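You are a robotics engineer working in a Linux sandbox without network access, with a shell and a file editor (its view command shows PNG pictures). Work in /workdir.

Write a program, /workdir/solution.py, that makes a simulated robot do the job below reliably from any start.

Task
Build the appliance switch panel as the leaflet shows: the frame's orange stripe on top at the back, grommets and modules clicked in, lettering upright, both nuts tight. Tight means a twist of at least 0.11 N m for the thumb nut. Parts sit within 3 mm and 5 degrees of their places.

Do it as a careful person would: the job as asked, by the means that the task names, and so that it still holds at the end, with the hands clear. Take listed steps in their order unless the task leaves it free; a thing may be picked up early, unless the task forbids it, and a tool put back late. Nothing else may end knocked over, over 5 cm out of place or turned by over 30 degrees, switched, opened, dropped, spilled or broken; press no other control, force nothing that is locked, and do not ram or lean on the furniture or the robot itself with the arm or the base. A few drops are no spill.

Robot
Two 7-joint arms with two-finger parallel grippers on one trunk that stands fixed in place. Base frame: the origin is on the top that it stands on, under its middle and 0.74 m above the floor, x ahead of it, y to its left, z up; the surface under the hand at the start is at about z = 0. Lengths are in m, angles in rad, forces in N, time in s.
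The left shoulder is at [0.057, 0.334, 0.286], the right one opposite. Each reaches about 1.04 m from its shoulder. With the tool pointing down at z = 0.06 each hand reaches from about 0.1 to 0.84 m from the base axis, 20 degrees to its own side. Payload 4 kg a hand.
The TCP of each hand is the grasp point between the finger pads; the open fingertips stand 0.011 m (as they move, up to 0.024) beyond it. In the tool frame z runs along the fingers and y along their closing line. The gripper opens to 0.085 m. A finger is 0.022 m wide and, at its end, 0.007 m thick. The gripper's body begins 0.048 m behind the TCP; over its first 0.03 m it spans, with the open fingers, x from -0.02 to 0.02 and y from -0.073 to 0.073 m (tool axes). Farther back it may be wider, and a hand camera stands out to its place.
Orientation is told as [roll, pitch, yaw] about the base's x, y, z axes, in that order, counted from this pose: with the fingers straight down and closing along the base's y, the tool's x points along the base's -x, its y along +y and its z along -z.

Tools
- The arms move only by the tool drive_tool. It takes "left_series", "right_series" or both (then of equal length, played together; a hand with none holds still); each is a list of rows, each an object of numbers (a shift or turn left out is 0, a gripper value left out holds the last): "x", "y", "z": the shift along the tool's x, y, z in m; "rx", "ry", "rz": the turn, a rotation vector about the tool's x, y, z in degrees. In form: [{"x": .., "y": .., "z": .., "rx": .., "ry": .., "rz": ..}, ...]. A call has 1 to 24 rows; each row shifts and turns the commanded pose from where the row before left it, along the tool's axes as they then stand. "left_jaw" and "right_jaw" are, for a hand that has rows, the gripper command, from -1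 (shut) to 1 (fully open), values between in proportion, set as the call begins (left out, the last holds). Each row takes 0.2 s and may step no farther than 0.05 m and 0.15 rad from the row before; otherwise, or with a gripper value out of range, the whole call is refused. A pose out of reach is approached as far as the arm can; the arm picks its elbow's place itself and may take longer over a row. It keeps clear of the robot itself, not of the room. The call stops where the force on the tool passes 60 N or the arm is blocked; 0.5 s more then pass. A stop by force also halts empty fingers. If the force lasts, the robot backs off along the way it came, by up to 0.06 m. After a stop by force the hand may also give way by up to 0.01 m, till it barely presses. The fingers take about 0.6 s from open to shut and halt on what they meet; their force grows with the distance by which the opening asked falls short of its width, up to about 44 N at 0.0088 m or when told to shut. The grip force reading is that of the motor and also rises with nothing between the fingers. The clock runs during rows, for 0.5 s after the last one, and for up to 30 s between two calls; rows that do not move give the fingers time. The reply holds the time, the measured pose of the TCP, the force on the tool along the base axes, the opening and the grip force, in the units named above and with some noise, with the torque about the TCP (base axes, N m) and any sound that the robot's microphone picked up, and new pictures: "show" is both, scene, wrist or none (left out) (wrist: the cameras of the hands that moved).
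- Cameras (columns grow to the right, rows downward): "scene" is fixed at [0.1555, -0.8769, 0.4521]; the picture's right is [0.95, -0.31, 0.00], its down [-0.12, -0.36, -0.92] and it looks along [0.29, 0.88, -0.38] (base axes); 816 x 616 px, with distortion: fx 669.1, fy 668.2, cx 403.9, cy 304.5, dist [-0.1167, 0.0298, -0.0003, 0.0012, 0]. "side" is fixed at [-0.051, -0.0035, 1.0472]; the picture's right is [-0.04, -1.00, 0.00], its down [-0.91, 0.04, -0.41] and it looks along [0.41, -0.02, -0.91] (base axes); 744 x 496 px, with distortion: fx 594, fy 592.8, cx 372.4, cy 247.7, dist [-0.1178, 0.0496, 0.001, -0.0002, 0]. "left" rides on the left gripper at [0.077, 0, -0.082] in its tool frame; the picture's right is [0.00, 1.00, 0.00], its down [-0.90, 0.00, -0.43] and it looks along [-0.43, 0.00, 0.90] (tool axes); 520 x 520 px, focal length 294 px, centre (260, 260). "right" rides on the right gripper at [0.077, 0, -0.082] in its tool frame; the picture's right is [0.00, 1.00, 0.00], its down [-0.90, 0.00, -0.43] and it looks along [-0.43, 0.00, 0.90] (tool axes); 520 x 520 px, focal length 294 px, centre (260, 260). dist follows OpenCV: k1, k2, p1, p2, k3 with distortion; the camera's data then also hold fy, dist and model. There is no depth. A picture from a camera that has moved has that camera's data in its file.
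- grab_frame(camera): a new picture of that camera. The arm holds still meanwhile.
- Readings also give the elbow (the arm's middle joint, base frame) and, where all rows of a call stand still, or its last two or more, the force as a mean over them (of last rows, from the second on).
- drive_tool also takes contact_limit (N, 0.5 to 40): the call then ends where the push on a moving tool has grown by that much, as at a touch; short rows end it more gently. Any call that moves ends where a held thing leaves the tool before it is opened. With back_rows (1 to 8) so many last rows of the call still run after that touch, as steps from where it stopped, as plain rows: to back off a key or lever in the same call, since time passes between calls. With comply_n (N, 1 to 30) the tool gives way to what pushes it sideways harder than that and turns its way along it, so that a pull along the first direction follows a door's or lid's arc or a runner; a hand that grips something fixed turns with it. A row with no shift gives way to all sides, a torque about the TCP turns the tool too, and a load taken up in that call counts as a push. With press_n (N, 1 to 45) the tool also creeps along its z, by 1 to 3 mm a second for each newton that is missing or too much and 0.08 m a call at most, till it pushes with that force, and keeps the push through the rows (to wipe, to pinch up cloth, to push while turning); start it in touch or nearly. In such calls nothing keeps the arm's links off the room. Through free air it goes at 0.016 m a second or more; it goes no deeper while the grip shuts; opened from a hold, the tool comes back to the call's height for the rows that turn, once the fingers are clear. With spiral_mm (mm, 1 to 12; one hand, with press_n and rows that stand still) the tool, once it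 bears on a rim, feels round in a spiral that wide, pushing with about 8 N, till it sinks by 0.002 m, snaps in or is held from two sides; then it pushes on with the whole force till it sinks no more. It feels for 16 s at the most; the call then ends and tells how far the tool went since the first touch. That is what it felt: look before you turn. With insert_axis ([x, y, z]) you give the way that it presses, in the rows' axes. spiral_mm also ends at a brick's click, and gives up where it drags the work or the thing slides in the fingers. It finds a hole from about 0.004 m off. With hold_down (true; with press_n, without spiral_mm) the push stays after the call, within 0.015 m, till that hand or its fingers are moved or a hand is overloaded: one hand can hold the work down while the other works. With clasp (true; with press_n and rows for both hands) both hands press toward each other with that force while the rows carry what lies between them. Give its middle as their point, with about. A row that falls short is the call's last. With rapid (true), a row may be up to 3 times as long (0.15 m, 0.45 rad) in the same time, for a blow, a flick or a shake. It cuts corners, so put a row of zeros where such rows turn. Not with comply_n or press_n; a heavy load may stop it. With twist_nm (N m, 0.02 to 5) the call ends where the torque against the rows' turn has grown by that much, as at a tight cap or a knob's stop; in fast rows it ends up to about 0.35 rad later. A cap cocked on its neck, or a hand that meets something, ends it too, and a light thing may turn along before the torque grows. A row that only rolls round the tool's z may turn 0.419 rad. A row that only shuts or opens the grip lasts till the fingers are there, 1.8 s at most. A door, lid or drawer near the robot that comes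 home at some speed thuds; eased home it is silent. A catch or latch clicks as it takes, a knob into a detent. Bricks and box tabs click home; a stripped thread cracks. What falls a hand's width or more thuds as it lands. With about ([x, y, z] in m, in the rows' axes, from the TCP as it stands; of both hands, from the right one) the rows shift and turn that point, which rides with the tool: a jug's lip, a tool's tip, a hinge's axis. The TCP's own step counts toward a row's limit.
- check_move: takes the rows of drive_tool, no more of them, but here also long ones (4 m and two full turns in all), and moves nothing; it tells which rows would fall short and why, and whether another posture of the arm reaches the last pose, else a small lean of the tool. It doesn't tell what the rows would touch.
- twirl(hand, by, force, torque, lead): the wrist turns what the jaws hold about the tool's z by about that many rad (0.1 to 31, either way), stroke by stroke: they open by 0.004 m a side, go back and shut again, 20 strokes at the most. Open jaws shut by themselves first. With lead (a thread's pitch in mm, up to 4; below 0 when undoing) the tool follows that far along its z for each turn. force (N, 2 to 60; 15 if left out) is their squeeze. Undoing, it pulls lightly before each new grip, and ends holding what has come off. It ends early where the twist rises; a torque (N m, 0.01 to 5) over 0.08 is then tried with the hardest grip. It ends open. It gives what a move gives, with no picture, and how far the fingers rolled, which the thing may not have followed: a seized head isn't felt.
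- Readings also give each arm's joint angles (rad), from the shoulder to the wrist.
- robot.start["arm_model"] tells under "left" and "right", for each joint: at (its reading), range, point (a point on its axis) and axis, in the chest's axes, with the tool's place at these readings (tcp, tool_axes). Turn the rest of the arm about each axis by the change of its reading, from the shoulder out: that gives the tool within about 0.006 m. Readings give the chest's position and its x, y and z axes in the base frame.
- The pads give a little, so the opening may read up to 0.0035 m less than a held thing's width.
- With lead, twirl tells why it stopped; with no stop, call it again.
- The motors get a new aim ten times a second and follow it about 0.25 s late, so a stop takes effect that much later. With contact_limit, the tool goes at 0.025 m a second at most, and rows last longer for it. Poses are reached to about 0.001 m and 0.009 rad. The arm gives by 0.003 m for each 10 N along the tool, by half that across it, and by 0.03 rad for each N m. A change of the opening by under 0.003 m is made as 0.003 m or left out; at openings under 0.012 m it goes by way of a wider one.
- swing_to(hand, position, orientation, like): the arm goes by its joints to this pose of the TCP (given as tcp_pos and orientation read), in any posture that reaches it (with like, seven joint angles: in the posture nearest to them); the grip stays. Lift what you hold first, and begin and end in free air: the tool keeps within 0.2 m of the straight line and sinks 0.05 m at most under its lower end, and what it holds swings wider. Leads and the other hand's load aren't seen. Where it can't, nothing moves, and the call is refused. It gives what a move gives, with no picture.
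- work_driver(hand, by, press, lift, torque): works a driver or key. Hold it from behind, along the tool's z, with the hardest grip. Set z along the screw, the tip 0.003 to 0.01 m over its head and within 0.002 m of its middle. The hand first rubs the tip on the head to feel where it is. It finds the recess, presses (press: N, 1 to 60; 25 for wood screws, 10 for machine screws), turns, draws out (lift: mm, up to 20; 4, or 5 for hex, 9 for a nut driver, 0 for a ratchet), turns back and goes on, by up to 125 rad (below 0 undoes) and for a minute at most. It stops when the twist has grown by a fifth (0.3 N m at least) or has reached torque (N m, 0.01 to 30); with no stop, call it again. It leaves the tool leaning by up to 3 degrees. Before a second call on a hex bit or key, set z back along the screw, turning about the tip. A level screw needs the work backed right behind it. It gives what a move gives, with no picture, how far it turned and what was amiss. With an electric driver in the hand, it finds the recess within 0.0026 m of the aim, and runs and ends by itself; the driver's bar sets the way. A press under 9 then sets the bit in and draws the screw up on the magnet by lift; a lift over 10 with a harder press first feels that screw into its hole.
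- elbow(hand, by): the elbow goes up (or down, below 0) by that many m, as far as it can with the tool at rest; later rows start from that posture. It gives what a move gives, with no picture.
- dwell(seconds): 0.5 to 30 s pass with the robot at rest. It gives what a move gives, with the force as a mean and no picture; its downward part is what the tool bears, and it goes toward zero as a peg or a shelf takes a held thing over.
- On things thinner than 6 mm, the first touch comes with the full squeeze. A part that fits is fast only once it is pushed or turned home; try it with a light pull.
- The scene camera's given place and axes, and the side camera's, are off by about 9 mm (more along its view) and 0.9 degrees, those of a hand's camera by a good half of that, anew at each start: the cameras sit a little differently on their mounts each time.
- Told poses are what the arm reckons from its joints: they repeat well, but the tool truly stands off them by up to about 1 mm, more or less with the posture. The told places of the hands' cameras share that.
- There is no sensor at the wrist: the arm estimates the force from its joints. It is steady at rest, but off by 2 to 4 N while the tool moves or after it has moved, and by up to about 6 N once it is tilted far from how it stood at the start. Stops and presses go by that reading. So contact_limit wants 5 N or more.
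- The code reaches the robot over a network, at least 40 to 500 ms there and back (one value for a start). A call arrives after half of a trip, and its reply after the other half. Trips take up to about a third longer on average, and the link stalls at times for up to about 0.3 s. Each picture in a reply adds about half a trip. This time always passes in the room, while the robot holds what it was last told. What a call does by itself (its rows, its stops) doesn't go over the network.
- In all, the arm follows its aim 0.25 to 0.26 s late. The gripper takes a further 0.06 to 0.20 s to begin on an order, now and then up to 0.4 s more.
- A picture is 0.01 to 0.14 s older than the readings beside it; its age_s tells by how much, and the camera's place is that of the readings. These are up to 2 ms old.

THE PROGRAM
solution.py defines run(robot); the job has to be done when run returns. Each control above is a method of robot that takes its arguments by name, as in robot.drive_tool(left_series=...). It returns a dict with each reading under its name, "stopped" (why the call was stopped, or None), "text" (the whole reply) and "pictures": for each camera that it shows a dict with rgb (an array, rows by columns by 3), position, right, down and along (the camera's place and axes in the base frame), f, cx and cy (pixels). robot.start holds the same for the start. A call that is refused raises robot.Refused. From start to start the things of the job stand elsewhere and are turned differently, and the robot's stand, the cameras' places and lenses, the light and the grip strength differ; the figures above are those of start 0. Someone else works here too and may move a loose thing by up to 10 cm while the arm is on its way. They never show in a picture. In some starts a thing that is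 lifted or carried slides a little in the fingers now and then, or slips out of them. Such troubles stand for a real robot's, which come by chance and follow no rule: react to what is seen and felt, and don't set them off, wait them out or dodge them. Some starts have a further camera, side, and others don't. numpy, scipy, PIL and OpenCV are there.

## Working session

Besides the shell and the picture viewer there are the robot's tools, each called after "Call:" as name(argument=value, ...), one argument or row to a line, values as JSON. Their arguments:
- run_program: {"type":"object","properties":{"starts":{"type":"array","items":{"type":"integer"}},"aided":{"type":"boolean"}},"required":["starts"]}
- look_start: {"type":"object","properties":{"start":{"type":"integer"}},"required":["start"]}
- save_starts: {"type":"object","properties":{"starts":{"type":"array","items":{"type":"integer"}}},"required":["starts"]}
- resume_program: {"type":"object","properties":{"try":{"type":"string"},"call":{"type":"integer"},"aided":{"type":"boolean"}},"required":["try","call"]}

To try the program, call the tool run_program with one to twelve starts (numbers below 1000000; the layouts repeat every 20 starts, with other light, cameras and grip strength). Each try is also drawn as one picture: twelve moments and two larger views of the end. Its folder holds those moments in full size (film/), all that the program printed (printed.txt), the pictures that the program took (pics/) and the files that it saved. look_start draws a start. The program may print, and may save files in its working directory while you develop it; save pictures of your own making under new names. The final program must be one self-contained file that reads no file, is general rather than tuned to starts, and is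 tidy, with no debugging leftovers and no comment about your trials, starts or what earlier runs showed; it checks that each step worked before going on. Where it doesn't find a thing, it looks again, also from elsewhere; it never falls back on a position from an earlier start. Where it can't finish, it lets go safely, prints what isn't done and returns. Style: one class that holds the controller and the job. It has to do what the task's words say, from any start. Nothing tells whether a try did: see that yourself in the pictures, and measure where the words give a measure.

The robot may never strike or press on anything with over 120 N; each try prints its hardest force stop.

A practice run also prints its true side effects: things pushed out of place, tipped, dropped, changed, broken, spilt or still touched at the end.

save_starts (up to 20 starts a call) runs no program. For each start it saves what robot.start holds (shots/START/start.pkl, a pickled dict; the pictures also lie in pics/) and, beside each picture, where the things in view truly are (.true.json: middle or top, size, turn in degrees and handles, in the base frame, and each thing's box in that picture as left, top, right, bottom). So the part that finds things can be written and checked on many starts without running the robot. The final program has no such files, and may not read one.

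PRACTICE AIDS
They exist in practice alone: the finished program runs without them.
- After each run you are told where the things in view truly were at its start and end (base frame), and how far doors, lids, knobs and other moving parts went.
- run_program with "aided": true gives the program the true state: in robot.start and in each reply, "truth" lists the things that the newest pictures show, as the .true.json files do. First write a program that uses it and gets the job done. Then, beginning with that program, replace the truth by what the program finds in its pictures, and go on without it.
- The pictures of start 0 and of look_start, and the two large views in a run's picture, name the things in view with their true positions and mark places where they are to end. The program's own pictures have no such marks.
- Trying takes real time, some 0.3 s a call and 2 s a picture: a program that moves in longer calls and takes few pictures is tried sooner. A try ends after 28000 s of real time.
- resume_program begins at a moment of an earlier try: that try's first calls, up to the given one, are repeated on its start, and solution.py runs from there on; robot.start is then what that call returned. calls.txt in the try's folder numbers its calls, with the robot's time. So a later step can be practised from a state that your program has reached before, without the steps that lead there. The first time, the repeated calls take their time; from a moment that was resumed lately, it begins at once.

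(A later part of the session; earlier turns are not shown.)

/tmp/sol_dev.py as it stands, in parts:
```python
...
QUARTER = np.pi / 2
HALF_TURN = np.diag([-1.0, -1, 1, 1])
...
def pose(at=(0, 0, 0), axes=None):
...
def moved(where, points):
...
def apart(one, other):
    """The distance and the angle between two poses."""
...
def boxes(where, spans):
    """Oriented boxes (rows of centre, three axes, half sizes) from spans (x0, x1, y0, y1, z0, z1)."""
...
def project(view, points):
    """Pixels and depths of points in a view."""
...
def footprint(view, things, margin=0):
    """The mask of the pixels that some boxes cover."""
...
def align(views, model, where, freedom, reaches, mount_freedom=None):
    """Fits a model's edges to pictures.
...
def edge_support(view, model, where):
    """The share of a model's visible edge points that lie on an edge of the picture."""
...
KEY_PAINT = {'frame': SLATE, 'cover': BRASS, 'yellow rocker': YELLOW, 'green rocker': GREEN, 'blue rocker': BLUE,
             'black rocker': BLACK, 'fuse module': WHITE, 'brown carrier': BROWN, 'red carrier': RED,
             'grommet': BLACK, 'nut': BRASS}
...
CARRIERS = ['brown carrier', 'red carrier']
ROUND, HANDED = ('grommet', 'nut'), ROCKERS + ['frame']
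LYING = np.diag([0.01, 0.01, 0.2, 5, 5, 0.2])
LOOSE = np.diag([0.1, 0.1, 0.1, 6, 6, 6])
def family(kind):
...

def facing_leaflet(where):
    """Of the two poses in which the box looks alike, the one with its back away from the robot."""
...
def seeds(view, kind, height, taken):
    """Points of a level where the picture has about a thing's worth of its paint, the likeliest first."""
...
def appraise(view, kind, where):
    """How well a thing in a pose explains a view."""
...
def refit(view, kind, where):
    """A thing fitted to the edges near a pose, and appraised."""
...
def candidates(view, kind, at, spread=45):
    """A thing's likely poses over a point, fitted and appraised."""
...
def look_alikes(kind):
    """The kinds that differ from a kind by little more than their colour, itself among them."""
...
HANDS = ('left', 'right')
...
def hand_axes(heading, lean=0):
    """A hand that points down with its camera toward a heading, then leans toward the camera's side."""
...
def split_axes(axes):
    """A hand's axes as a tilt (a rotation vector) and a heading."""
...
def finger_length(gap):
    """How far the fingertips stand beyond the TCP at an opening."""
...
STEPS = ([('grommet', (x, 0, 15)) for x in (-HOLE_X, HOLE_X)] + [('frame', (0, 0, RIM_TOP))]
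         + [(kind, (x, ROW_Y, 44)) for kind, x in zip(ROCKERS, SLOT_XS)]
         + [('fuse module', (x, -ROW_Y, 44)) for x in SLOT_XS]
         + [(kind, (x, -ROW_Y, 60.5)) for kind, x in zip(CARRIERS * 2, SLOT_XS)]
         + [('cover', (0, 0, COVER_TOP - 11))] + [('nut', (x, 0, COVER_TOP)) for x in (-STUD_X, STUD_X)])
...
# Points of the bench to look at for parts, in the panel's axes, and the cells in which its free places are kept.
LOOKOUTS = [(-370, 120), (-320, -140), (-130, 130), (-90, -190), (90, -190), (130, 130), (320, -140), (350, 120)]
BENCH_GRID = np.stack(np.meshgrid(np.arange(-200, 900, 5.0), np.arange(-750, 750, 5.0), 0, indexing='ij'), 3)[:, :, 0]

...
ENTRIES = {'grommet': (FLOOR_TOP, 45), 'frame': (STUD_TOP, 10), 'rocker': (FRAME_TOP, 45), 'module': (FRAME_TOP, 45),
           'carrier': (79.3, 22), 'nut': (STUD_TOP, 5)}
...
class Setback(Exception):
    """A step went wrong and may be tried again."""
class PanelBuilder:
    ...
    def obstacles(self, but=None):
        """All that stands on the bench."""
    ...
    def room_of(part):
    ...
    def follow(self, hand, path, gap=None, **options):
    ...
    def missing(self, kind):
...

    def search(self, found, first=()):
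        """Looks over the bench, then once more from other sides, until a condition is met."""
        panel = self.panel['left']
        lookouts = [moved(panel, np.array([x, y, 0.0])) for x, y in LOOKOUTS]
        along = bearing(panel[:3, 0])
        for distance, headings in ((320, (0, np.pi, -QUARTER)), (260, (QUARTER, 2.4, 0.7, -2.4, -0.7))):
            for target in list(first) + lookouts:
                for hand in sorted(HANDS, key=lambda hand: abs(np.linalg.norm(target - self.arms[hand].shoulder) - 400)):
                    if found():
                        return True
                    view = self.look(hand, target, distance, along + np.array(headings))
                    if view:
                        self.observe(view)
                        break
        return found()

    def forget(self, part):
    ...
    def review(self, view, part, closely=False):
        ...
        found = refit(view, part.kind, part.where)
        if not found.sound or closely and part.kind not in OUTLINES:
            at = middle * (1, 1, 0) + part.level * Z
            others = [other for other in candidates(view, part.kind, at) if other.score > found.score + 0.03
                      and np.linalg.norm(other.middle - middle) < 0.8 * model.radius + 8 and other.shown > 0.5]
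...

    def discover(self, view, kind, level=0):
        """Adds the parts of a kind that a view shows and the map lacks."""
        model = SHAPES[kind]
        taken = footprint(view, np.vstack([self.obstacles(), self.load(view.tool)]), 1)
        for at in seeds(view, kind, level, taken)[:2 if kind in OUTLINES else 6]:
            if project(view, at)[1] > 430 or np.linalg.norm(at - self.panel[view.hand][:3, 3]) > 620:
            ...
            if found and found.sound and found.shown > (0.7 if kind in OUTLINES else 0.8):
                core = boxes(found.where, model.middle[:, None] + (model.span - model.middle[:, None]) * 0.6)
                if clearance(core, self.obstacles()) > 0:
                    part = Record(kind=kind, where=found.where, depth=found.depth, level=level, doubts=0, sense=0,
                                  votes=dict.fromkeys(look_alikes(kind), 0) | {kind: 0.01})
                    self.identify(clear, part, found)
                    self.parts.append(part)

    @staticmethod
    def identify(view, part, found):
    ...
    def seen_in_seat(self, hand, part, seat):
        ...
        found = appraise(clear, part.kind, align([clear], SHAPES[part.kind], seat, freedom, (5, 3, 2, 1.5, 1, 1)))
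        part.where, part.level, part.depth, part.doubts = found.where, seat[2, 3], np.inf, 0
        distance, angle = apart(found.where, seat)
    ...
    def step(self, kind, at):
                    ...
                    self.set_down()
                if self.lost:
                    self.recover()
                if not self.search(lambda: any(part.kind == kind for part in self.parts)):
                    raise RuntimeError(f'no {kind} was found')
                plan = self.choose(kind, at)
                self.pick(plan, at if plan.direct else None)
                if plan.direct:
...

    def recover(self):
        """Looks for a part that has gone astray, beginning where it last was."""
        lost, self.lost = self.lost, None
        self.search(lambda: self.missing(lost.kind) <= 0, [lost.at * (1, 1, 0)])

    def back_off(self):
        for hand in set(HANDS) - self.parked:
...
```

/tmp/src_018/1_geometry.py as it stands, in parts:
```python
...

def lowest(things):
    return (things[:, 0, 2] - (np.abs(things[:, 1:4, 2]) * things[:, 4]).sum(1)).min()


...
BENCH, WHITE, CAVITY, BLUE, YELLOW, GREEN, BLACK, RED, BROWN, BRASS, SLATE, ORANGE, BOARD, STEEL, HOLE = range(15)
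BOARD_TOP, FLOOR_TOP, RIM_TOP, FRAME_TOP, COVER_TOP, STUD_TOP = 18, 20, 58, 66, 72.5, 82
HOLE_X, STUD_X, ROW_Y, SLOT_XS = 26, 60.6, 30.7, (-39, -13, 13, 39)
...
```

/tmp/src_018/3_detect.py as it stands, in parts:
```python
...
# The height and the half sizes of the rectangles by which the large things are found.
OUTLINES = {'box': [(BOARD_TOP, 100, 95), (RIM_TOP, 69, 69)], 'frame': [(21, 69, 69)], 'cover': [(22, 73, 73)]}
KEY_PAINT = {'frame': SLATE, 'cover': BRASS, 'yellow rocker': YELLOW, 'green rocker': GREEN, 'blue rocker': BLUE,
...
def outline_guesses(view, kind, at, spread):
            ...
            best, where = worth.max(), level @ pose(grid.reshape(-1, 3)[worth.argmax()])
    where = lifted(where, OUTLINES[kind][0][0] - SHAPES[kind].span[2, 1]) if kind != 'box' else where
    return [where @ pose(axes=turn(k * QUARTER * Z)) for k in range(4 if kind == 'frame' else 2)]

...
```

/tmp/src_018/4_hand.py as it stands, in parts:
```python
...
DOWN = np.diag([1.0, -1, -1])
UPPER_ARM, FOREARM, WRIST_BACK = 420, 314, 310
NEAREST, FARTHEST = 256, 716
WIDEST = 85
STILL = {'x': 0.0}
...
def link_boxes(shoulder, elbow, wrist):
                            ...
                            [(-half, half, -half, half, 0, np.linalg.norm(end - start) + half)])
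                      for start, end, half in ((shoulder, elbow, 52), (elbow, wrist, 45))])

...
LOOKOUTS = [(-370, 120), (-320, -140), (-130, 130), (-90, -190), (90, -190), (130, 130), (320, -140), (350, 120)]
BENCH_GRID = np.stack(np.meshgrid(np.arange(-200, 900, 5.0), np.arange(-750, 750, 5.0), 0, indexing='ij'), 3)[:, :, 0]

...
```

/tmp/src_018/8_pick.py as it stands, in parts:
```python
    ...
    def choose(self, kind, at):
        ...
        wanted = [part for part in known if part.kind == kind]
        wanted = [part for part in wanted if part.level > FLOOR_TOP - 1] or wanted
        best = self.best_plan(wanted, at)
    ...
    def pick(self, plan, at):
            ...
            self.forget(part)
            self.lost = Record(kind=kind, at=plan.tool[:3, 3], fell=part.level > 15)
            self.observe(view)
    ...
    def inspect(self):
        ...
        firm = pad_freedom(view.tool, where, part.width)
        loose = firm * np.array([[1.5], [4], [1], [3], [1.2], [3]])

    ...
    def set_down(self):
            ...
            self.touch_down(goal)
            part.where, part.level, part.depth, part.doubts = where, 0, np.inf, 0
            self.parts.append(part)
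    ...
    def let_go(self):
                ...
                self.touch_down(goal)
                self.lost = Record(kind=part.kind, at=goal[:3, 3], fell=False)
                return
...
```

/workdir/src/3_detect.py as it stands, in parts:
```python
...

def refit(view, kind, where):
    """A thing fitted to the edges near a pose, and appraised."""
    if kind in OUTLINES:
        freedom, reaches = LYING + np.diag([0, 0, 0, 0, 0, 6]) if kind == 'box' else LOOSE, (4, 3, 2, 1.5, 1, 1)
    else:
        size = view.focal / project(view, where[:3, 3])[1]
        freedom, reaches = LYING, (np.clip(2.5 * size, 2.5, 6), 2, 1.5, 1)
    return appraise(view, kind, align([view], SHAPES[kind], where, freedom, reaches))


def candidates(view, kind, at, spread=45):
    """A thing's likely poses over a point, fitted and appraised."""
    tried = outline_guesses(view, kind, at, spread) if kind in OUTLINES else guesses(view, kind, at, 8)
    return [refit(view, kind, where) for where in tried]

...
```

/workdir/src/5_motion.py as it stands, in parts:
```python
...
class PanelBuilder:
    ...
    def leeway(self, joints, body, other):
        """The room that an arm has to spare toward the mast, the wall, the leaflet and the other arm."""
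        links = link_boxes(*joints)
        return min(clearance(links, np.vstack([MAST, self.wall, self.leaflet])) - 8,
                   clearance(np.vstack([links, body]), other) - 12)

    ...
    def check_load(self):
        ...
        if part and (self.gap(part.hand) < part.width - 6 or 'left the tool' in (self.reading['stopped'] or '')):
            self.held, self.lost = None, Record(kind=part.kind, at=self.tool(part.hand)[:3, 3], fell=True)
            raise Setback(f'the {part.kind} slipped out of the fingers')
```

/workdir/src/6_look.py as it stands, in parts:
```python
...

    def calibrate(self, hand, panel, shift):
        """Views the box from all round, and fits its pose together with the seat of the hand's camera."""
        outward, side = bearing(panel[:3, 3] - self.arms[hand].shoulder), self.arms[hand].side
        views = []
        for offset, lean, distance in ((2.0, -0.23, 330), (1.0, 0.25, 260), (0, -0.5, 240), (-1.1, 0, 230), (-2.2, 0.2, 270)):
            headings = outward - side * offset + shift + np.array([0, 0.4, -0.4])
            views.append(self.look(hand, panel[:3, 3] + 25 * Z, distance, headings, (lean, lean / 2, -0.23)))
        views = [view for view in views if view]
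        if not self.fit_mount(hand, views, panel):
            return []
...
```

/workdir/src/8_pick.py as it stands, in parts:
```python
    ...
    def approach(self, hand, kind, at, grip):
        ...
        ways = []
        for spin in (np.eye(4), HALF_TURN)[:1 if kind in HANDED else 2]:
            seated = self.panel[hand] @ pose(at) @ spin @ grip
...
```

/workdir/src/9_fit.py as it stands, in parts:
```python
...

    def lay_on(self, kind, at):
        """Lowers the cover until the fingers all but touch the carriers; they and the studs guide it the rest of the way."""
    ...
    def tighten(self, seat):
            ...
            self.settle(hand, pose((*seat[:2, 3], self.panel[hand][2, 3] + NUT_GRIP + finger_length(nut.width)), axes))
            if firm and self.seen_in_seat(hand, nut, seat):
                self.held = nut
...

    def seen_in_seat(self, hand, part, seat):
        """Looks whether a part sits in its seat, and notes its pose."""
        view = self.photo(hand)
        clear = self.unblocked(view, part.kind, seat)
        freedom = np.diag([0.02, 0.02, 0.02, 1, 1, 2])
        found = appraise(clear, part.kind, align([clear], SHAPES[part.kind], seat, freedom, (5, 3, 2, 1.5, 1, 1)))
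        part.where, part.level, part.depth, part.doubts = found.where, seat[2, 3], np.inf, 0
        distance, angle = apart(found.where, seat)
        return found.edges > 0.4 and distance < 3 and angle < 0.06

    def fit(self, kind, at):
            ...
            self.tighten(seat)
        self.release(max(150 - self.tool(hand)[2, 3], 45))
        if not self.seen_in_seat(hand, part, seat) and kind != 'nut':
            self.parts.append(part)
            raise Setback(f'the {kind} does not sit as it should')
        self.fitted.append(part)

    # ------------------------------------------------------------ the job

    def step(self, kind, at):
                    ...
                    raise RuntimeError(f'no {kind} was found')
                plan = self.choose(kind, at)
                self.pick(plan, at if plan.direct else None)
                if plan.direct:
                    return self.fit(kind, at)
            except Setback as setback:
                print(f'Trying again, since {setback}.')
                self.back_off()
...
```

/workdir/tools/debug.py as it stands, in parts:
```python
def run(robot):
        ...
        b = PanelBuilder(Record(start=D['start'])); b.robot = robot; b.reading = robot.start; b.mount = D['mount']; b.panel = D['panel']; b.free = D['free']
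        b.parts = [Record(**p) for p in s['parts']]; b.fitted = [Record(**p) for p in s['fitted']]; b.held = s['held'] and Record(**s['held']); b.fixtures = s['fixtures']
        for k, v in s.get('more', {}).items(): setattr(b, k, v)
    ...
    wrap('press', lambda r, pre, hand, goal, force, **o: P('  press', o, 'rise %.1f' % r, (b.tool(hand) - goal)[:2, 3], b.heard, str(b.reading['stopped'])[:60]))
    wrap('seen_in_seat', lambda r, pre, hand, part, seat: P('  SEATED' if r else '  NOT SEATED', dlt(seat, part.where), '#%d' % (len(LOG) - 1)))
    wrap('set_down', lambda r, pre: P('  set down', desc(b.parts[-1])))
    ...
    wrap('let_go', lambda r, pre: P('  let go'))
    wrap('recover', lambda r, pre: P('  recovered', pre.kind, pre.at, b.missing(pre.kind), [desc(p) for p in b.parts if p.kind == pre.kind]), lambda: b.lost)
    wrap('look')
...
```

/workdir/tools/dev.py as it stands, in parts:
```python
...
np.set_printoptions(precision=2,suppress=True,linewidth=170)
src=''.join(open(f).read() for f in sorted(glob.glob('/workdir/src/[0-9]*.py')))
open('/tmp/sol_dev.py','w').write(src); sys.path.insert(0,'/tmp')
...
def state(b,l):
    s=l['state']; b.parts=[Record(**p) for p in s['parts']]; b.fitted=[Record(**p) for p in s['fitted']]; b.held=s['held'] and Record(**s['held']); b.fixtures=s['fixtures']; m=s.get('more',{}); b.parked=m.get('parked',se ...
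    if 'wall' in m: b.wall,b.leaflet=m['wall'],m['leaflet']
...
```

```bash
cd /workdir; grep -c "NOT SEATED" runs/01[2-8]_*/dbg.txt | grep -v ":0"; python3 - <<'E'
import re
def sub(f,a,b,n=1):
    s=open(f).read(); assert s.count(a)>=1,(f,a); 
    if n==1: assert s.count(a)==1,(f,a,s.count(a))
    open(f,'w').write(s.replace(a,b))
g='src/1_geometry.py'; d='src/3_detect.py'; h='src/4_hand.py'; m='src/5_motion.py'; l='src/6_look.py'; mp='src/7_map.py'; p='src/8_pick.py'; f='src/9_fit.py'
sub(g,'''def lowest(things):
    return (things[:, 0, 2] - (np.abs(things[:, 1:4, 2]) * things[:, 4]).sum(1)).min()
''','''def half_heights(things):
    return (np.abs(things[:, 1:4, 2]) * things[:, 4]).sum(1)


def lowest(things):
    return (things[:, 0, 2] - half_heights(things)).min()


def distances(points, things):
    """How far each point is from each box."""
    local = np.einsum('ijk,jlk->ijl', points[:, None] - things[:, 0], things[:, 1:4])
    return np.linalg.norm(np.maximum(np.abs(local) - things[:, 4], 0), axis=2)
''')
sub(g,"BOARD_TOP, FLOOR_TOP, RIM_TOP, FRAME_TOP, COVER_TOP, STUD_TOP = 18, 20, 58, 66, 72.5, 82","BATTEN_TOP, BOARD_TOP, FLOOR_TOP, RIM_TOP, FRAME_TOP, COVER_TOP, STUD_TOP = 12, 18, 20, 58, 66, 72.5, 82")
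sub(d,"'frame': [(21, 69, 69)], 'cover': [(22, 73, 73)]}","'frame': [(8, 69, 69)], 'cover': [(11, 73, 73)]}")
sub(d,"    where = lifted(where, OUTLINES[kind][0][0] - SHAPES[kind].span[2, 1]) if kind != 'box' else where\n","")
sub(m,'''        links = link_boxes(*joints)
        return min(clearance(links, np.vstack([MAST, self.wall, self.leaflet])) - 8,
                   clearance(np.vstack([links, body]), other) - 12)''','''        middles = np.linspace(joints[:2], joints[1:], 14).reshape(-1, 3)
        gaps = distances(middles, np.vstack([MAST, self.wall, self.leaflet])).min(1).reshape(-1, 2) - LINK_RADII
        return min(gaps.min() - 12, clearance(np.vstack([link_boxes(*joints), body]), other) - 12)''')
sub(h,"UPPER_ARM, FOREARM, WRIST_BACK = 420, 314, 310\n","UPPER_ARM, FOREARM, WRIST_BACK = 420, 314, 310\nLINK_RADII = 52, 45\n")
sub(h,"for start, end, half in ((shoulder, elbow, 52), (elbow, wrist, 45))])","for start, end, half in zip((shoulder, elbow), (elbow, wrist), LINK_RADII)])")
sub(m,"Record(kind=part.kind, at=self.tool(part.hand)[:3, 3], fell=True)","Record(kind=part.kind, at=self.tool(part.hand)[:3, 3])")
sub(p,"Record(kind=kind, at=plan.tool[:3, 3], fell=part.level > 15)","Record(kind=kind, at=plan.tool[:3, 3])")
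sub(p,"Record(kind=part.kind, at=goal[:3, 3], fell=False)","Record(kind=part.kind, at=goal[:3, 3])")
sub(p,"if part.level > FLOOR_TOP - 1] or wanted","if part.perched] or wanted")
sub(p,"part.where, part.level, part.depth, part.doubts = where, 0, np.inf, 0","part.where, part.perched, part.depth, part.doubts = where, False, np.inf, 0")
sub(p,"loose = firm * np.array([[1.5], [4], [1], [3], [1.2], [3]])","""# The outline of a grommet is too round to tell a tilt by.
        loose = firm * np.array([[1.5], [0.3 if part.kind == 'grommet' else 4], [1], [3], [1.2], [3]])""")
sub(l,'''    def calibrate(self, hand, panel, shift):
        """Views the box from all round, and fits its pose together with the seat of the hand's camera."""
        outward, side = bearing(panel[:3, 3] - self.arms[hand].shoulder), self.arms[hand].side
        views = []
        for offset, lean, distance in ((2.0, -0.23, 330), (1.0, 0.25, 260), (0, -0.5, 240), (-1.1, 0, 230), (-2.2, 0.2, 270)):
            headings = outward - side * offset + shift + np.array([0, 0.4, -0.4])
            views.append(self.look(hand, panel[:3, 3] + 25 * Z, distance, headings, (lean, lean / 2, -0.23)))
        views = [view for view in views if view]
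''','''    def look_round(self, hand, target, shift, nearer=0):
        """Views of a point from all round."""
        outward, side = bearing(target - self.arms[hand].shoulder), self.arms[hand].side
        views = []
        for offset, lean, distance in ROUND_TOUR:
            headings = outward - side * offset + shift + np.array([0, 0.4, -0.4])
            views.append(self.look(hand, target, distance - nearer, headings, (lean, lean / 2, -0.23)))
        return [view for view in views if view]

    def calibrate(self, hand, panel, shift):
        """Views the box from all round, and fits its pose together with the seat of the hand's camera."""
        views = self.look_round(hand, panel[:3, 3] + 25 * Z, shift)
''')
sub(h,"BENCH_GRID = ","""# The views of a thing from all round, each as the camera's heading, the hand's lean and the distance.
ROUND_TOUR = [(2.0, -0.23, 330), (1.0, 0.25, 260), (0, -0.5, 240), (-1.1, 0, 230), (-2.2, 0.2, 270)]
BENCH_GRID = """)
E
cat tools/sim.py | head -70
```

```text
exec(open('/workdir/tools/dev.py').read())
def sat_tracked(arm,now,goal):
    for share in (0.5,1,1,1):
        e=np.r_[(goal-now.tool)[:3,3]/1000,turn_vector(goal[:3,:3]@now.tool[:3,:3].T)]; J=now.jacobian.copy()
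        for _ in range(2):
            st=J.T@np.linalg.solve(J@J.T+1e-5*np.eye(6),e); J[:,((now.angles>=arm.limits[1]-1e-6)&(st>0))|((now.angles<=arm.limits[0]+1e-6)&(st<0))]=0
        now=stance(arm,np.clip(now.angles+share*st.clip(-.6,.6),*arm.limits))
    return now
class Fake:
    Refused=type('Refused',(Exception,),{})
    def __init__(s,start):
        s.arms={h:arm_of(start,h) for h in HANDS}; s.now={h:stance(s.arms[h],np.array(start[h+'_joint angles'])) for h in HANDS}
        s.gap={h:85. for h in HANDS}; s.t=0; s.width=0; s.start=start; s.n=dict(calls=0,rows=0,elbow=0,swing=0,short=0); s.trace=[]
    def reply(s,stopped=None):
        r=dict(time=s.t,stopped=stopped,text='')
        for h in HANDS:
            T=s.now[h].tool; r[h+'_tcp_pos']=T[:3,3]/1000; r[h+'_orientation']=Rotation.from_matrix(T[:3,:3]@np.diag([-1,1,-1])).as_euler('xyz')
            r[h+'_gripper_width']=s.gap[h]/1000; r[h+'_joint angles']=s.now[h].angles.copy()
        return r
    def go(s,h,rows):
        now=s.now[h]; T=now.tool; a=s.arms[h]; short=False; tr=[]
        for r in rows:
            E=T@pose(1000*np.array([r.get(k,0) for k in 'xyz']),turn(np.radians([r.get(k,0) for k in('rx','ry','rz')])))
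            for W in steps_along(T,[E]): now=sat_tracked(a,now,W)
            T=E
            if apart(now.tool,T)[0]>3 or apart(now.tool,T)[1]>0.02: short=True
            tr.append(now)
        return now,short,tr
    def drive_tool(s,**k):
        h='left' if 'left_series' in k else 'right'; rows=k[h+'_series']
        assert 1<=len(rows)<=24
        for r in rows: assert np.linalg.norm([r.get(a,0) for a in 'xyz'])<=0.05 and np.radians(np.linalg.norm([r.get(a,0) for a in('rx','ry','rz')]))<=0.15
        s.now[h],short,tr=s.go(h,rows); s.n['short']+=short; s.trace+=[(h,x) for x in tr]
        if short: print('   SHORT',h,s.now[h].angles,s.now[h].tool[:3,3])
        if h+'_jaw' in k: s.gap[h]=(k[h+'_jaw']+1)*42.5 or s.width
        s.t+=0.2*len(rows)+0.8; s.n['calls']+=1; s.n['rows']+=len(rows); return s.reply()
    def check_move(s,**k):
        h='left' if 'left_series' in k else 'right'
        return dict(text='fall short' if s.go(h,k[h+'_series'])[1] else '')
    def elbow(s,hand,by): s.now[hand]=real_elbow(s.arms[hand],s.now[hand]); s.t+=2; s.n['elbow']+=1; return s.reply()
    def swing_to(s,hand,position,orientation,like): s.t+=0.9+2.9*np.abs(s.now[hand].angles-like).max(); s.now[hand]=stance(s.arms[hand],np.array(like)); s.n['swing']+=1; return s.reply()
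class Sim(PanelBuilder):
    slide=0; verbose=0
    said=0
    def P(s,*a):
        s.said+=1
        if s.said<9 or s.verbose: print('%5.0f'%s.robot.t,*a)
    def photo(s,hand): s.robot.t+=1.5; return Record(hand=hand,tool=s.tool(hand),rgb=None,focal=0)
    def develop(s,*a): return None
    def find_box(s):
        for hand,x,y in (('right',340,0),('right',300,-150),('left',300,150),('right',450,-100)):
            if s.look(hand,np.array([x,y,0.]),440,(QUARTER,-QUARTER,np.pi)): return s.true_panel
    def fit_mount(s,hand,views,panel):
        s.panel[hand]=panel
        if len(views)<5: s.P('calibration views',hand,len(views))
        return len(views)>2
    def leaflet_middle(s,views): return s.true_middle
    def observe(s,view,but=None): pass
    def search(s,found,first=()):
        if s.true_parts:
            n=[0]
            def cnt(): n[0]+=1; return n[0]>9
            PanelBuilder.search(s,cnt); s.parts,s.true_parts=s.true_parts,None; s.P('surveyed')
        return found()
    def review(s,view,part,closely=False): return True
    def pick(s,plan,at):
        s.robot.width=plan.width
        if s.verbose: s.P('PLAN',plan.part.kind,plan.part.where[:3,3].round(),'%.1f'%plan.part.where[2,2],plan.hand,plan.direct,'%.1f'%plan.cost)
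        s.picks+=1; return PanelBuilder.pick(s,plan,at)
    def inspect(s):
```

```bash
cd /workdir; cat > tools/sub.py <<'E'
def sub(f,a,b,n=1):
    s=open(f).read(); assert s.count(a)>=1,(f,a)
    if n==1: assert s.count(a)==1,(f,a,s.count(a))
    open(f,'w').write(s.replace(a,b))
g,v,d,h,m,l,mp,p,f=['/workdir/src/'+x+'.py' for x in '1_geometry 2_vision 3_detect 4_hand 5_motion 6_look 7_map 8_pick 9_fit'.split()]
E
python3 - <<'E'
exec(open('/workdir/tools/sub.py').read())
sub(mp,'''    def search(self, found, first=()):
        """Looks over the bench, then once more from other sides, until a condition is met."""
        panel = self.panel['left']
        lookouts = [moved(panel, np.array([x, y, 0.0])) for x, y in LOOKOUTS]
        along = bearing(panel[:3, 0])
        for distance, headings in ((320, (0, np.pi, -QUARTER)), (260, (QUARTER, 2.4, 0.7, -2.4, -0.7))):
            for target in list(first) + lookouts:
                for hand in sorted(HANDS, key=lambda hand: abs(np.linalg.norm(target - self.arms[hand].shoulder) - 400)):
                    if found():
                        return True
                    view = self.look(hand, target, distance, along + np.array(headings))
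                    if view:
                        self.observe(view)
                        break
        return found()
''','''    def hands_for(self, target):
        """Both hands, the one first that has a point at the handier distance."""
        return sorted(HANDS, key=lambda hand: abs(np.linalg.norm(target - self.arms[hand].shoulder) - 400))

    def sweep(self, found, targets, distance, headings):
        """Looks at points of the bench until a condition is met, and tells whether it is."""
        for target in targets:
            for hand in self.hands_for(target):
                if found():
                    return True
                view = self.look(hand, target, distance, bearing(self.panel[hand][:3, 0]) + np.array(headings))
                if view:
                    self.observe(view)
                    break
        return found()

    def lookouts(self):
        return list(moved(self.panel['left'], np.array(LOOKOUTS)))

    def search(self, found):
        """Looks over the bench, then once more from other sides, until a condition is met."""
        return any(self.sweep(found, self.lookouts(), *sweep) for sweep in SWEEPS)

    def recover(self, kind, spot):
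        """Looks for a part that is not on the map: where it last was, all over the bench, and on top of other things."""
        def found():
            return self.missing(kind) <= 0

        centre = self.panel['left'][:3, 3]
        plates = [centre] + [part.where[:3, 3] * (1, 1, 0) for part in self.parts if part.kind in OUTLINES]
        for shift, sweep in zip((0, 0.5), SWEEPS):
            mistaken = [part.where[:3, 3] * (1, 1, 0) for part in self.parts
                        if part.kind in look_alikes(kind) and self.missing(part.kind) < 0]
            if (self.sweep(found, mistaken, 200, sweep[1])
                    or np.linalg.norm(spot - centre) > 130 and self.sweep(found, [spot], *sweep)
                    or self.hunt(kind, spot, shift) or self.sweep(found, [spot] + self.lookouts(), *sweep)
                    or any(self.hunt(kind, at, shift) for at in plates if np.linalg.norm(spot - at) > 100)):
                return
        raise RuntimeError(f'the {kind} was not found')

    def hunt(self, kind, spot, shift):
        """Looks from all round for a part that may lie on other things and at any slant. Tells whether it is found."""
        model, views = SHAPES[kind], []
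        for hand in self.hands_for(spot):
            views = views if len(views) > 2 else self.look_round(hand, spot + 50 * Z, shift, 45)
        if len(views) > 2:
            self.stray(kind, views)
        for view in views:
            self.observe(view)
        return self.missing(kind) <= 0

    def stray(self, kind, views):
        pass
''')
sub(h,'''LOOKOUTS = [(-370, 120), (-320, -140), (-130, 130), (-90, -190), (90, -190), (130, 130), (320, -140), (350, 120)]
''','''LOOKOUTS = [(-370, 120, 0), (-320, -140, 0), (-130, 130, 0), (-90, -190, 0),
            (90, -190, 0), (130, 130, 0), (320, -140, 0), (350, 120, 0)]
# The distance and the camera's headings for a first look over the bench, and for a second.
SWEEPS = [(320, (0, np.pi, -QUARTER)), (260, (QUARTER, 2.4, 0.7, -2.4, -0.7))]
''')
sub(mp,'''        if not found.sound or closely and part.kind not in OUTLINES:
            at = middle * (1, 1, 0) + part.level * Z
''','''        if part.perched:
            found.sound = found.edges > 0.42 and found.match > 0.35
        elif not found.sound or closely and part.kind not in OUTLINES:
            at = middle * (1, 1, 0) + resting_level(part.kind) * Z
''')
sub(mp,"def discover(self, view, kind, level=0):","def discover(self, view, kind):")
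sub(mp,"seeds(view, kind, level, taken)[:2","seeds(view, kind, resting_level(kind), taken)[:2")
sub(mp,'''                core = boxes(found.where, model.middle[:, None] + (model.span - model.middle[:, None]) * 0.6)
                if clearance(core, self.obstacles()) > 0:
                    part = Record(kind=kind, where=found.where, depth=found.depth, level=level, doubts=0, sense=0,
                                  votes=dict.fromkeys(look_alikes(kind), 0) | {kind: 0.01})
                    self.identify(clear, part, found)
                    self.parts.append(part)
''','''                if clearance(core_of(kind, found.where), self.obstacles()) > 0:
                    self.identify(clear, self.new_part(found), found)

    def new_part(self, found, perched=False):
        self.parts.append(Record(kind=found.kind, where=found.where, depth=found.depth, perched=perched, doubts=0,
                                 sense=0, votes=dict.fromkeys(look_alikes(found.kind), 0) | {found.kind: 0.01}))
        return self.parts[-1]
''')
sub(mp,'''        """Adds the parts of a kind that a view shows and the map lacks."""
        model = SHAPES[kind]
''','''        """Adds the parts of a kind that a view shows and the map lacks."""
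''')
sub(d,'''def facing_leaflet(where):''','''def resting_level(kind):
    return BATTEN_TOP if kind in OUTLINES else 0


def core_of(kind, where):
    """The room that the inner part of a thing takes."""
    model = SHAPES[kind]
    return boxes(where, model.middle[:, None] + (model.span - model.middle[:, None]) * 0.6)


def facing_leaflet(where):''')
sub(f,'''                if self.lost:
                    self.recover()
                if not self.search(lambda: any(part.kind == kind for part in self.parts)):
                    raise RuntimeError(f'no {kind} was found')
''','''                if self.lost:
                    lost, self.lost = self.lost, None
                    self.recover(lost.kind, lost.at * (1, 1, 0))
                if not any(part.kind == kind for part in self.parts):
                    self.recover(kind, self.panel['left'][:3, 3])
''')
sub(f,'''    def recover(self):
        """Looks for a part that has gone astray, beginning where it last was."""
        lost, self.lost = self.lost, None
        self.search(lambda: self.missing(lost.kind) <= 0, [lost.at * (1, 1, 0)])

''','')
sub(f,"part.where, part.level, part.depth, part.doubts = found.where, seat[2, 3], np.inf, 0","part.where = found.where")
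sub('/workdir/tools/debug.py',"""wrap('recover', lambda r, pre: P('  recovered', pre.kind, pre.at, b.missing(pre.kind), [desc(p) for p in b.parts if p.kind == pre.kind]), lambda: b.lost)""","""wrap('recover', lambda r, pre, kind, spot: P('  recovered', kind, spot, b.missing(kind), [desc(p) + ' z%.0f' % p.where[2, 3] for p in b.parts if p.kind == kind]))
    wrap('hunt', lambda r, pre, kind, spot, shift: P('  hunt', kind, spot, r, '#%d-%d' % (pre, len(LOG) - 1)), lambda *a: len(LOG))""")
sub('/workdir/tools/debug.py',"b.parts = [Record(**p) for p in s['parts']]; b.fitted = [Record(**p) for p in s['fitted']]; b.held = s['held'] and Record(**s['held'])","b.parts = [Record(**{'perched': False, **p}) for p in s['parts']]; b.fitted = [Record(**p) for p in s['fitted']]; b.held = s['held'] and Record(**{'perched': False, **s['held']})")
sub('/workdir/tools/dev.py',"b.parts=[Record(**p) for p in s['parts']]","b.parts=[Record(**{'perched':False,**p}) for p in s['parts']]")
sub('/workdir/tools/sim.py',"def search(s,found,first=()):","def search(s,found):")
E
sed -n 70,120p tools/sim.py; cat tools/callof.py; grep -n -E "PLAN|inhand" runs/018_start6/dbg.txt | grep -A2 direct | cut -c1-120 | grep -B1 inhand | grep -v "^--" | paste - - | awk '{print $4,$5,$NF}'
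```

```text
    def inspect(s):
        part=s.held
        if s.slide and s.rng.random()<s.slide:
            part.grip=part.grip@pose((0,0,15))@pose(s.rng.normal(0,1.5,3)*(1,0,1),turn(Y*s.rng.normal(0,0.05 if part.kind in OUTLINES else 0.25)))@pose((0,0,-15))
        return s.photo(part.hand)
    def seat_in(s,view,kind,at): return s.panel[view.hand]@pose(at)
    def press(s,hand,goal,force,**o): s.heard='snap'; return 0
    def tighten(s,seat): pass
    def seen_in_seat(s,hand,part,seat): part.where,part.level=seat,seat[2,3]; return True
    def cross(s,hand,goal,gap=None):
        r=PanelBuilder.cross(s,hand,goal,gap)
        if not r: s.P('no route',hand,goal[:3,3].round(),goal[:3,2],s.stance(hand).angles.round(1),s.tool(hand)[:3,3].round(),s.why(hand,goal,gap))
        elif abs(s.stance(hand).angles[2])>0.8 or s.stance(hand).angles[5]<0: s.P('twisted',hand,goal[:3,3].round(),goal[:3,2],s.stance(hand).angles.round(1))
        return r
    def why(s,hand,goal,gap):
        out=[]; arm=s.arms[hand]; other=s.other_arm(hand)
        for path in s.paths(hand,goal,max(s.gap(hand),gap or 0)):
            now=s.stance(hand); st=steps_along(s.tool(hand),path); was=True; r='ok?'; n=0
            for k,W in enumerate(st):
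                if abs(now.angles[2])>0.6: now=plain_stance(arm,now.tool)
                bf,now=now,tracked(arm,now,W); L=link_boxes(*now.joints)
                bad='mast' if clearance(L,MAST)<=8 else 'wall' if clearance(L,s.wall)<=8 else 'leaf' if clearance(L,s.leaflet)<=8 else 'arm' if clearance(np.vstack([L,s.body(now.tool,WIDEST)]),other)<=12 else ''
                if now.spare<(0.02 if k==len(st)-1 else -0.3): r='q%d'%(1+np.minimum(now.angles-arm.limits[0],arm.limits[1]-now.angles).argmin()); break
                if np.abs(now.angles-bf.angles).max()>1.1 or apart(now.tool,W)[0]>3: r='jump'; break
                if bad and (was or k==len(st)-1): r=bad; break
                was=not bad
            out.append('%s@%d/%d'%(r,k,len(st)))
        return ' '.join(out[:5])
    def let_go(s):
        part=s.held; PanelBuilder.let_go(s); s.P('let go')
        part.where=laid(SHAPES[part.kind],FLAT,0,s.lost.at*(1,1,0)); part.level=0; s.parts.append(part); s.lost=None
def make(run,slide=0,verbose=0):
    o,D=load(run); l=next(l for l in D['log'] if l['tag']=='pick'); st=l['state']
    b=Sim(Fake(D['start'])); b.mount=D['mount']; b.free=D['free']; b.true_panel=D['panel']['left']; b.true_parts=[Record(**p) for p in st['parts']]
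    lf=st.get('more',{}).get('leaflet',st['fixtures'][-1:]); b.true_middle=moved(inverse(b.true_panel),lf[0,0])[0]
    b.slide,b.verbose,b.picks,b.rng=slide,verbose,0,np.random.default_rng(1); b.reading=b.robot.reply(); return b
if __name__=='__main__':
    for run in sys.argv[3:]:
        b=make(run,float(sys.argv[1]),int(sys.argv[2])); t0=time.process_time(); print('==',run,len(b.true_parts),'parts'); b.build()
        print('   fitted',len(b.fitted),'t %.0f'%b.robot.t,'picks',b.picks,b.robot.n,'cpu %.0f'%(time.process_time()-t0),flush=True)
import sys,pickle
sys.path.insert(0,'/workdir/tools'); run,i=sys.argv[1],int(sys.argv[2])
l=pickle.load(open(f'/workdir/runs/{run}/log.pkl','rb'))['log'][i]
c=[x.split() for x in open(f'/workdir/runs/{run}/calls.txt') if x[0].isdigit()]
print(l['tag'],l['t'],[x for x in c if abs(float(x[1])-l['t'])<0.9])
grommet grommet@[ #19
grommet grommet@[ #22
frame frame@[ #25
blue rocker #32
yellow rocker #35
green rocker #40
black rocker #43
fuse module #46
fuse module #51
fuse module #56
fuse module #66
brown carrier #69
[-0.2 -0.1 0
[ 0.4 0
[-0.9 0.1 1
[-0. 0. 1
[0.4 0.1 0
0.2 0.3 0
0.3 0. #89
```

```bash
cd /workdir; python3 - <<'E'
exec(open('/workdir/tools/sub.py').read())
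sub(mp,'''        model, views = SHAPES[kind], []
        for hand in self.hands_for(spot):
            views = views if len(views) > 2 else self.look_round(hand, spot + 50 * Z, shift, 45)
        if len(views) > 2:
            self.stray(kind, views)
        for view in views:
            self.observe(view)
        return self.missing(kind) <= 0

    def stray(self, kind, views):
        pass
''','''        tours = (self.look_round(hand, spot + 50 * Z, shift, 45) for hand in self.hands_for(spot))
        views = next((views for views in tours if len(views) > 2), [])
        sightings = [self.triangulate(views, kind, where) for where in self.hunches(views, kind, spot)]
        best = max(sightings, key=lambda sighting: sighting.score, default=None)
        if best and best.score > 0.5:
            part = self.new_part(best.found[0], perched=True)
            for view, found in zip(best.views, best.found):
                found.where = part.where
                self.identify(view, part, found)
        return self.missing(kind) <= 0

    def hunches(self, views, kind, spot):
        """The likeliest poses of a stray part: in a seat of its kind, or on top of something that shows its paint."""
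        room = self.obstacles()
        tops = room[:, 0, 2] + half_heights(room)
        alike = [self.room_of(part) for part in self.parts + self.fitted if KEY_PAINT[part.kind] == KEY_PAINT[kind]]
        found = []
        for view, level in product(views, np.unique(np.rint(np.r_[0, tops[tops < 95]] / 10) * 10)):
            under = room[np.abs(tops - level) <= 5]
            for at in seeds(view, kind, level, footprint(view, np.vstack([room[:0]] + alike)))[:3]:
                borne = level == 0 or distances(at[None], under).min() < SHAPES[kind].radius
                if borne and np.linalg.norm((at - spot)[:2]) < 170:
                    found += candidates(self.unblocked(view, kind, pose(at)), kind, at, freedom=LOOSE)
        found = [one for one in found if self.is_new(kind, one.where) and one.shown > 0.5]
        seats = [self.panel[view.hand] @ pose(at) for view in views[:1] for one, at in STEPS if one == kind]
        return ([one.where for one in sorted(found, key=lambda one: -one.score)[:24]]
                + [lifted(seat @ spin, height) for seat in seats for spin in (np.eye(4), HALF_TURN) for height in (0, 5)])

    def is_new(self, kind, where):
        """Whether a part in a pose would be another than those that are known."""
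        known = [self.room_of(part) for part in self.parts + self.fitted if part.kind not in OUTLINES]
        return kind in OUTLINES or clearance(core_of(kind, where), np.vstack([self.fixtures] + known)) > 0

    def triangulate(self, views, kind, where):
        """A part fitted freely to several views at once, and how well it explains them."""
        views = [self.unblocked(view, kind, where) for view in views]
        where = align(views, SHAPES[kind], where, LOOSE * 1.5, (6, 4, 3, 2, 1.5, 1, 1))
        found = [appraise(view, kind, where) for view in views]
        shown, edges, match = np.transpose([(one.shown, one.edges, one.match) for one in found])
        score = shown @ (edges + 0.5 * np.minimum(match - 0.7, 0)) / max(shown.sum(), 1.5)
        return Record(views=views, found=found, score=score * self.is_new(kind, where))
''')
sub(d,'''def refit(view, kind, where):
    """A thing fitted to the edges near a pose, and appraised."""
    if kind in OUTLINES:
        freedom, reaches = LYING + np.diag([0, 0, 0, 0, 0, 6]) if kind == 'box' else LOOSE, (4, 3, 2, 1.5, 1, 1)
    else:
        size = view.focal / project(view, where[:3, 3])[1]
        freedom, reaches = LYING, (np.clip(2.5 * size, 2.5, 6), 2, 1.5, 1)
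''','''def refit(view, kind, where, freedom=LYING):
    """A thing fitted to the edges near a pose, and appraised."""
    if kind in OUTLINES:
        freedom, reaches = LYING + np.diag([0, 0, 0, 0, 0, 6]) if kind == 'box' else LOOSE, (4, 3, 2, 1.5, 1, 1)
    else:
        size = view.focal / project(view, where[:3, 3])[1]
        reaches = np.clip(2.5 * size, 2.5, 6), 2, 1.5, 1
''')
sub(d,"def candidates(view, kind, at, spread=45):","def candidates(view, kind, at, spread=45, freedom=LYING):")
sub(d,"return [refit(view, kind, where) for where in tried]","return [refit(view, kind, where, freedom) for where in tried]")

sub(f,'''                for _ in range(2):
                    if 'snap' not in self.heard and (rise > 0.7 or force > 20):
                        rise = self.press(hand, goal, force)
                    if 'snap' in self.heard or rise < 1.2 and force < 45:
                        return seat
                if rise < 0.7:
                    return seat
''','''                for _ in range(2):
                    if 'snap' not in self.heard and (rise > 0.7 or force > 20):
                        rise = self.press(hand, goal, force)
                    if 'snap' in self.heard or rise < 1.2 and force < 45:
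                        return seat
                if rise < 0.7:
                    return seat
''')
sub(f,'''        self.release(max(150 - self.tool(hand)[2, 3], 45))
        if not self.seen_in_seat(hand, part, seat) and kind != 'nut':
            self.parts.append(part)
            raise Setback(f'the {kind} does not sit as it should')
        self.fitted.append(part)
''','''        self.release(25)
        if kind in CARRIERS or kind == 'grommet' and 'snap' not in self.heard:
            self.push_home(hand, kind, seat)
        self.follow(hand, [lifted(self.tool(hand), max(150 - self.tool(hand)[2, 3], 20))], part.width + 7)
        if not (kind == 'nut' or 'snap' in self.heard or kind != 'grommet' and self.seen_in_seat(hand, kind, seat)):
            self.lost = Record(kind=kind, at=seat[:3, 3])
            raise Setback(f'the {kind} does not sit as it should')
        part.where = seat
        self.fitted.append(part)
''')
sub(f,'''    def lay_on(self, kind, at):''','''    def push_home(self, hand, kind, seat):
        """Presses on the top of a part with the shut fingers, since it may have slid back between the pads."""
        top = moved(seat, SHAPES[kind].span[2, 1] * Z)
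        goal = pose(top + finger_length(0) * Z, hand_axes(split_axes(self.tool(hand)[:3, :3])[1]))
        self.follow(hand, [lifted(goal, 10)], 0)
        self.follow(hand, [goal], contact_limit=8)
        self.press(hand, goal, ENTRIES[family(kind)][1])
        self.rise(hand, 15)

    def lay_on(self, kind, at):''')
sub(f,'''    def seen_in_seat(self, hand, part, seat):
        """Looks whether a part sits in its seat, and notes its pose."""
        view = self.photo(hand)
        clear = self.unblocked(view, part.kind, seat)
        freedom = np.diag([0.02, 0.02, 0.02, 1, 1, 2])
        found = appraise(clear, part.kind, align([clear], SHAPES[part.kind], seat, freedom, (5, 3, 2, 1.5, 1, 1)))
        part.where = found.where
        distance, angle = apart(found.where, seat)
        return found.edges > 0.4 and distance < 3 and angle < 0.06
''','''    def seen_in_seat(self, hand, kind, seat):
        """Looks whether a part sits in its seat."""
        view = self.unblocked(self.photo(hand), kind, seat)
        where = align([view], SHAPES[kind], seat, np.diag([0.02, 0.02, 0.02, 1, 1, 2]), (5, 3, 2, 1.5, 1, 1))
        distance, angle = apart(where, seat)
        return edge_support(view, SHAPES[kind], where) > 0.4 and distance < 3 and angle < 0.06
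''')
sub(f,"if firm and self.seen_in_seat(hand, nut, seat):","if firm and self.seen_in_seat(hand, 'nut', seat):")
sub(f,'''                plan = self.choose(kind, at)
''','''                if kind in OUTLINES and self.fell_into_place(kind, at):
                    return
                plan = self.choose(kind, at)
''')
sub(f,'''                if plan.direct:
                    return self.fit(kind, at)
''','''                if plan.direct:
                    self.fit(kind, at)
                    return
''')
sub(f,'''    # ------------------------------------------------------------ the job
''','''    def fell_into_place(self, kind, at):
        """Counts the frame or the cover as fitted where it was found on its seat, and tells whether it was."""
        part, seat = next(part for part in self.parts if part.kind == kind), self.panel['left'] @ pose(at)
        for spin in spins(kind):
            if (np.array(apart(part.where, seat @ spin)) < (2.5, 0.04)).all():
                self.forget(part)
                self.fitted.append(part)
                return True
        return False

    # ------------------------------------------------------------ the job
''')
sub(p,"for spin in (np.eye(4), HALF_TURN)[:1 if kind in HANDED else 2]:","for spin in spins(kind):")
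sub(d,'''def resting_level(kind):''','''def spins(kind):
    """The turns in which a part may be fitted."""
    return [np.eye(4)] + [HALF_TURN] * (kind not in HANDED)


def resting_level(kind):''')
sub('/workdir/tools/debug.py',"""wrap('seen_in_seat', lambda r, pre, hand, part, seat: P('  SEATED' if r else '  NOT SEATED', dlt(seat, part.where), '#%d' % (len(LOG) - 1)))""","""def seen(kind, seat):
        l = LOG[-1]; v = b.unblocked(b.develop(l['hand'], cv2.imdecode(l['png'], 1), l['focal'], l['tool'], l['gap']), kind, seat)
        w = align([v], SHAPES[kind], seat, np.diag([0.02, 0.02, 0.02, 1, 1, 2]), (5, 3, 2, 1.5, 1, 1)); return dlt(seat, w) + ' e%.2f' % edge_support(v, SHAPES[kind], w)
    wrap('seen_in_seat', lambda r, pre, hand, kind, seat: P('  SEATED' if r else '  NOT SEATED', seen(kind, seat), '#%d' % (len(LOG) - 1)))
    wrap('push_home', lambda r, pre, *a: P('  pushed home', b.heard))""")
sub('/workdir/tools/sim.py',"def seen_in_seat(s,hand,part,seat): part.where,part.level=seat,seat[2,3]; return True","def seen_in_seat(s,hand,kind,seat): return True")
sub('/workdir/tools/sim.py',"[Record(**p) for p in st['parts']]","[Record(**{'perched':False,**p}) for p in st['parts']]")
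E
export OMP_NUM_THREADS=1; python3 tools/sim.py 0.3 0 016_start9 018_start5 018_start2; for i in 22 25 35 56 74 86 89; do python3 tools/callof.py 018_start6 $i; done; grep -E "PLAN|inhand" runs/018_start6/dbg.txt | tail -16 | cut -c1-100
```

```text
== 016_start9 18 parts
  207 surveyed
Trying again, since the green rocker cannot be fitted in this grip.
Trying again, since the green rocker cannot be fitted in this grip.
Trying again, since the fuse module cannot be fitted in this grip.
Trying again, since the red carrier cannot be fitted in this grip.
Trying again, since the red carrier cannot be fitted in this grip.
The panel is built.
   fitted 18 t 1168 picks 35 {'calls': 471, 'rows': 2431, 'elbow': 0, 'swing': 59, 'short': 0} cpu 15
== 018_start5 18 parts
    0 no route right [388.   1. 346.] [-0.23  0.   -0.97] [-0.8  0.6 -1.5  1.5  0.6  1.6  2.5] [ 457. -296.  327.] arm@7/10 arm@12/19 arm@16/20 arm@18/22 q7@3/49
    0 no route right [341. -48. 346.] [ 0.    0.23 -0.97] [-0.8  0.6 -1.5  1.5  0.6  1.6  2.5] [ 457. -296.  327.] arm@11/14 arm@18/22 arm@20/23 arm@23/26 q7@3/37
    0 no route right [339.  48. 346.] [ 0.   -0.23 -0.97] [-0.8  0.6 -1.5  1.5  0.6  1.6  2.5] [ 457. -296.  327.] arm@23/38 arm@24/41 arm@36/43 arm@40/46 q7@8/14
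  217 surveyed
Trying again, since the green rocker cannot be fitted in this grip.
Trying again, since the green rocker cannot be fitted in this grip.
Trying again, since the brown carrier cannot be fitted in this grip.
Trying again, since the brown carrier cannot be fitted in this grip.
Trying again, since the brown carrier cannot be fitted in this grip.
The panel is built.
   fitted 18 t 1001 picks 30 {'calls': 409, 'rows': 2123, 'elbow': 0, 'swing': 45, 'short': 0} cpu 17
== 018_start2 18 parts
  201 surveyed
Trying again, since the fuse module cannot be fitted in this grip.
Trying again, since the fuse module cannot be fitted in this grip.
Trying again, since the red carrier cannot be fitted in this grip.
Trying again, since the red carrier cannot be fitted in this grip.
The panel is built.
   fitted 18 t 1133 picks 35 {'calls': 463, 'rows': 2454, 'elbow': 0, 'swing': 50, 'short': 0} cpu 18
inspect 240.4 [['129', '239.6', 's', 'drive_tool'], ['130', '240.4', 's', 'drive_tool']]
inspect 279.2 [['155', '278.4', 's', 'drive_tool'], ['156', '279.2', 's', 'drive_tool']]
inspect 411.4 [['249', '410.6', 's', 'drive_tool'], ['250', '411.4', 's', 'drive_tool']]
inspect 656.2 [['433', '655.4', 's', 'drive_tool'], ['434', '656.2', 's', 'drive_tool'], ['435', '657.1', 's', 'drive_tool']]
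seen_in_seat 895.8 [['602', '895.0', 's', 'drive_tool'], ['603', '895.8', 's', 'drive_tool'], ['604', '895.9', 's', 'check_move']]
seen_in_seat 1231.3 [['715', '1230.5', 's', 'drive_tool'], ['716', '1231.3', 's', 'drive_tool']]
inspect 1250.8 [['731', '1250.1', 's', 'drive_tool'], ['732', '1250.8', 's', 'drive_tool']]
 818   inhand [ 0.4  0.2 -0.1] [-0.  -0.1 -0. ] e0.65 #66
 831 PLAN brown carrier brown carrier@[ 504 -144]^1.0 right direct cost 0.0 lean 1
 846   inhand [-0.9  0.2 -2.3] [-0.1 -0.7 -0.2] e0.82 #69
 855   inhand [-0.2 -0.1 -0.2] [-0.1 -0.  -0.1] e0.81 #70
 870 PLAN red carrier red carrier@[210 292]^1.0 right direct cost 0.5 lean 0
 883   inhand [ 0.4  0.  -0. ] [0. 0. 0.] e0.75 #73
 896 PLAN brown carrier brown carrier@[439 363]^1.0 left direct cost 0.7 lean 0
 919   inhand [-0.9  0.1 -0.2] [0.2 0.8 0.2] e0.87 #76
 931 PLAN red carrier red carrier@[525 233]^1.0 left direct cost 0.0 lean 1
 946   inhand [-0.   0.   0.1] [0.  0.2 0.1] e0.87 #79
 958 PLAN cover cover@[ 499 -298]^1.0 right direct cost 0.7 lean 1
 985   inhand [0.4 0.1 0.5] [-0.2 -0.3  0.1] e0.69 #82
 990 PLAN nut nut@[551 -17]^1.0 right direct cost 0.0 lean 0
1006   inhand [ 0.2  0.3 -0.1] [-0.   0.8  0. ] e0.84 #85
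1234 PLAN nut nut@[530  43]^1.0 right direct cost 0.0 lean 0
1251   inhand [0.  0.3 0. ] [0.1 0.6 0. ] e0.88 #89
```

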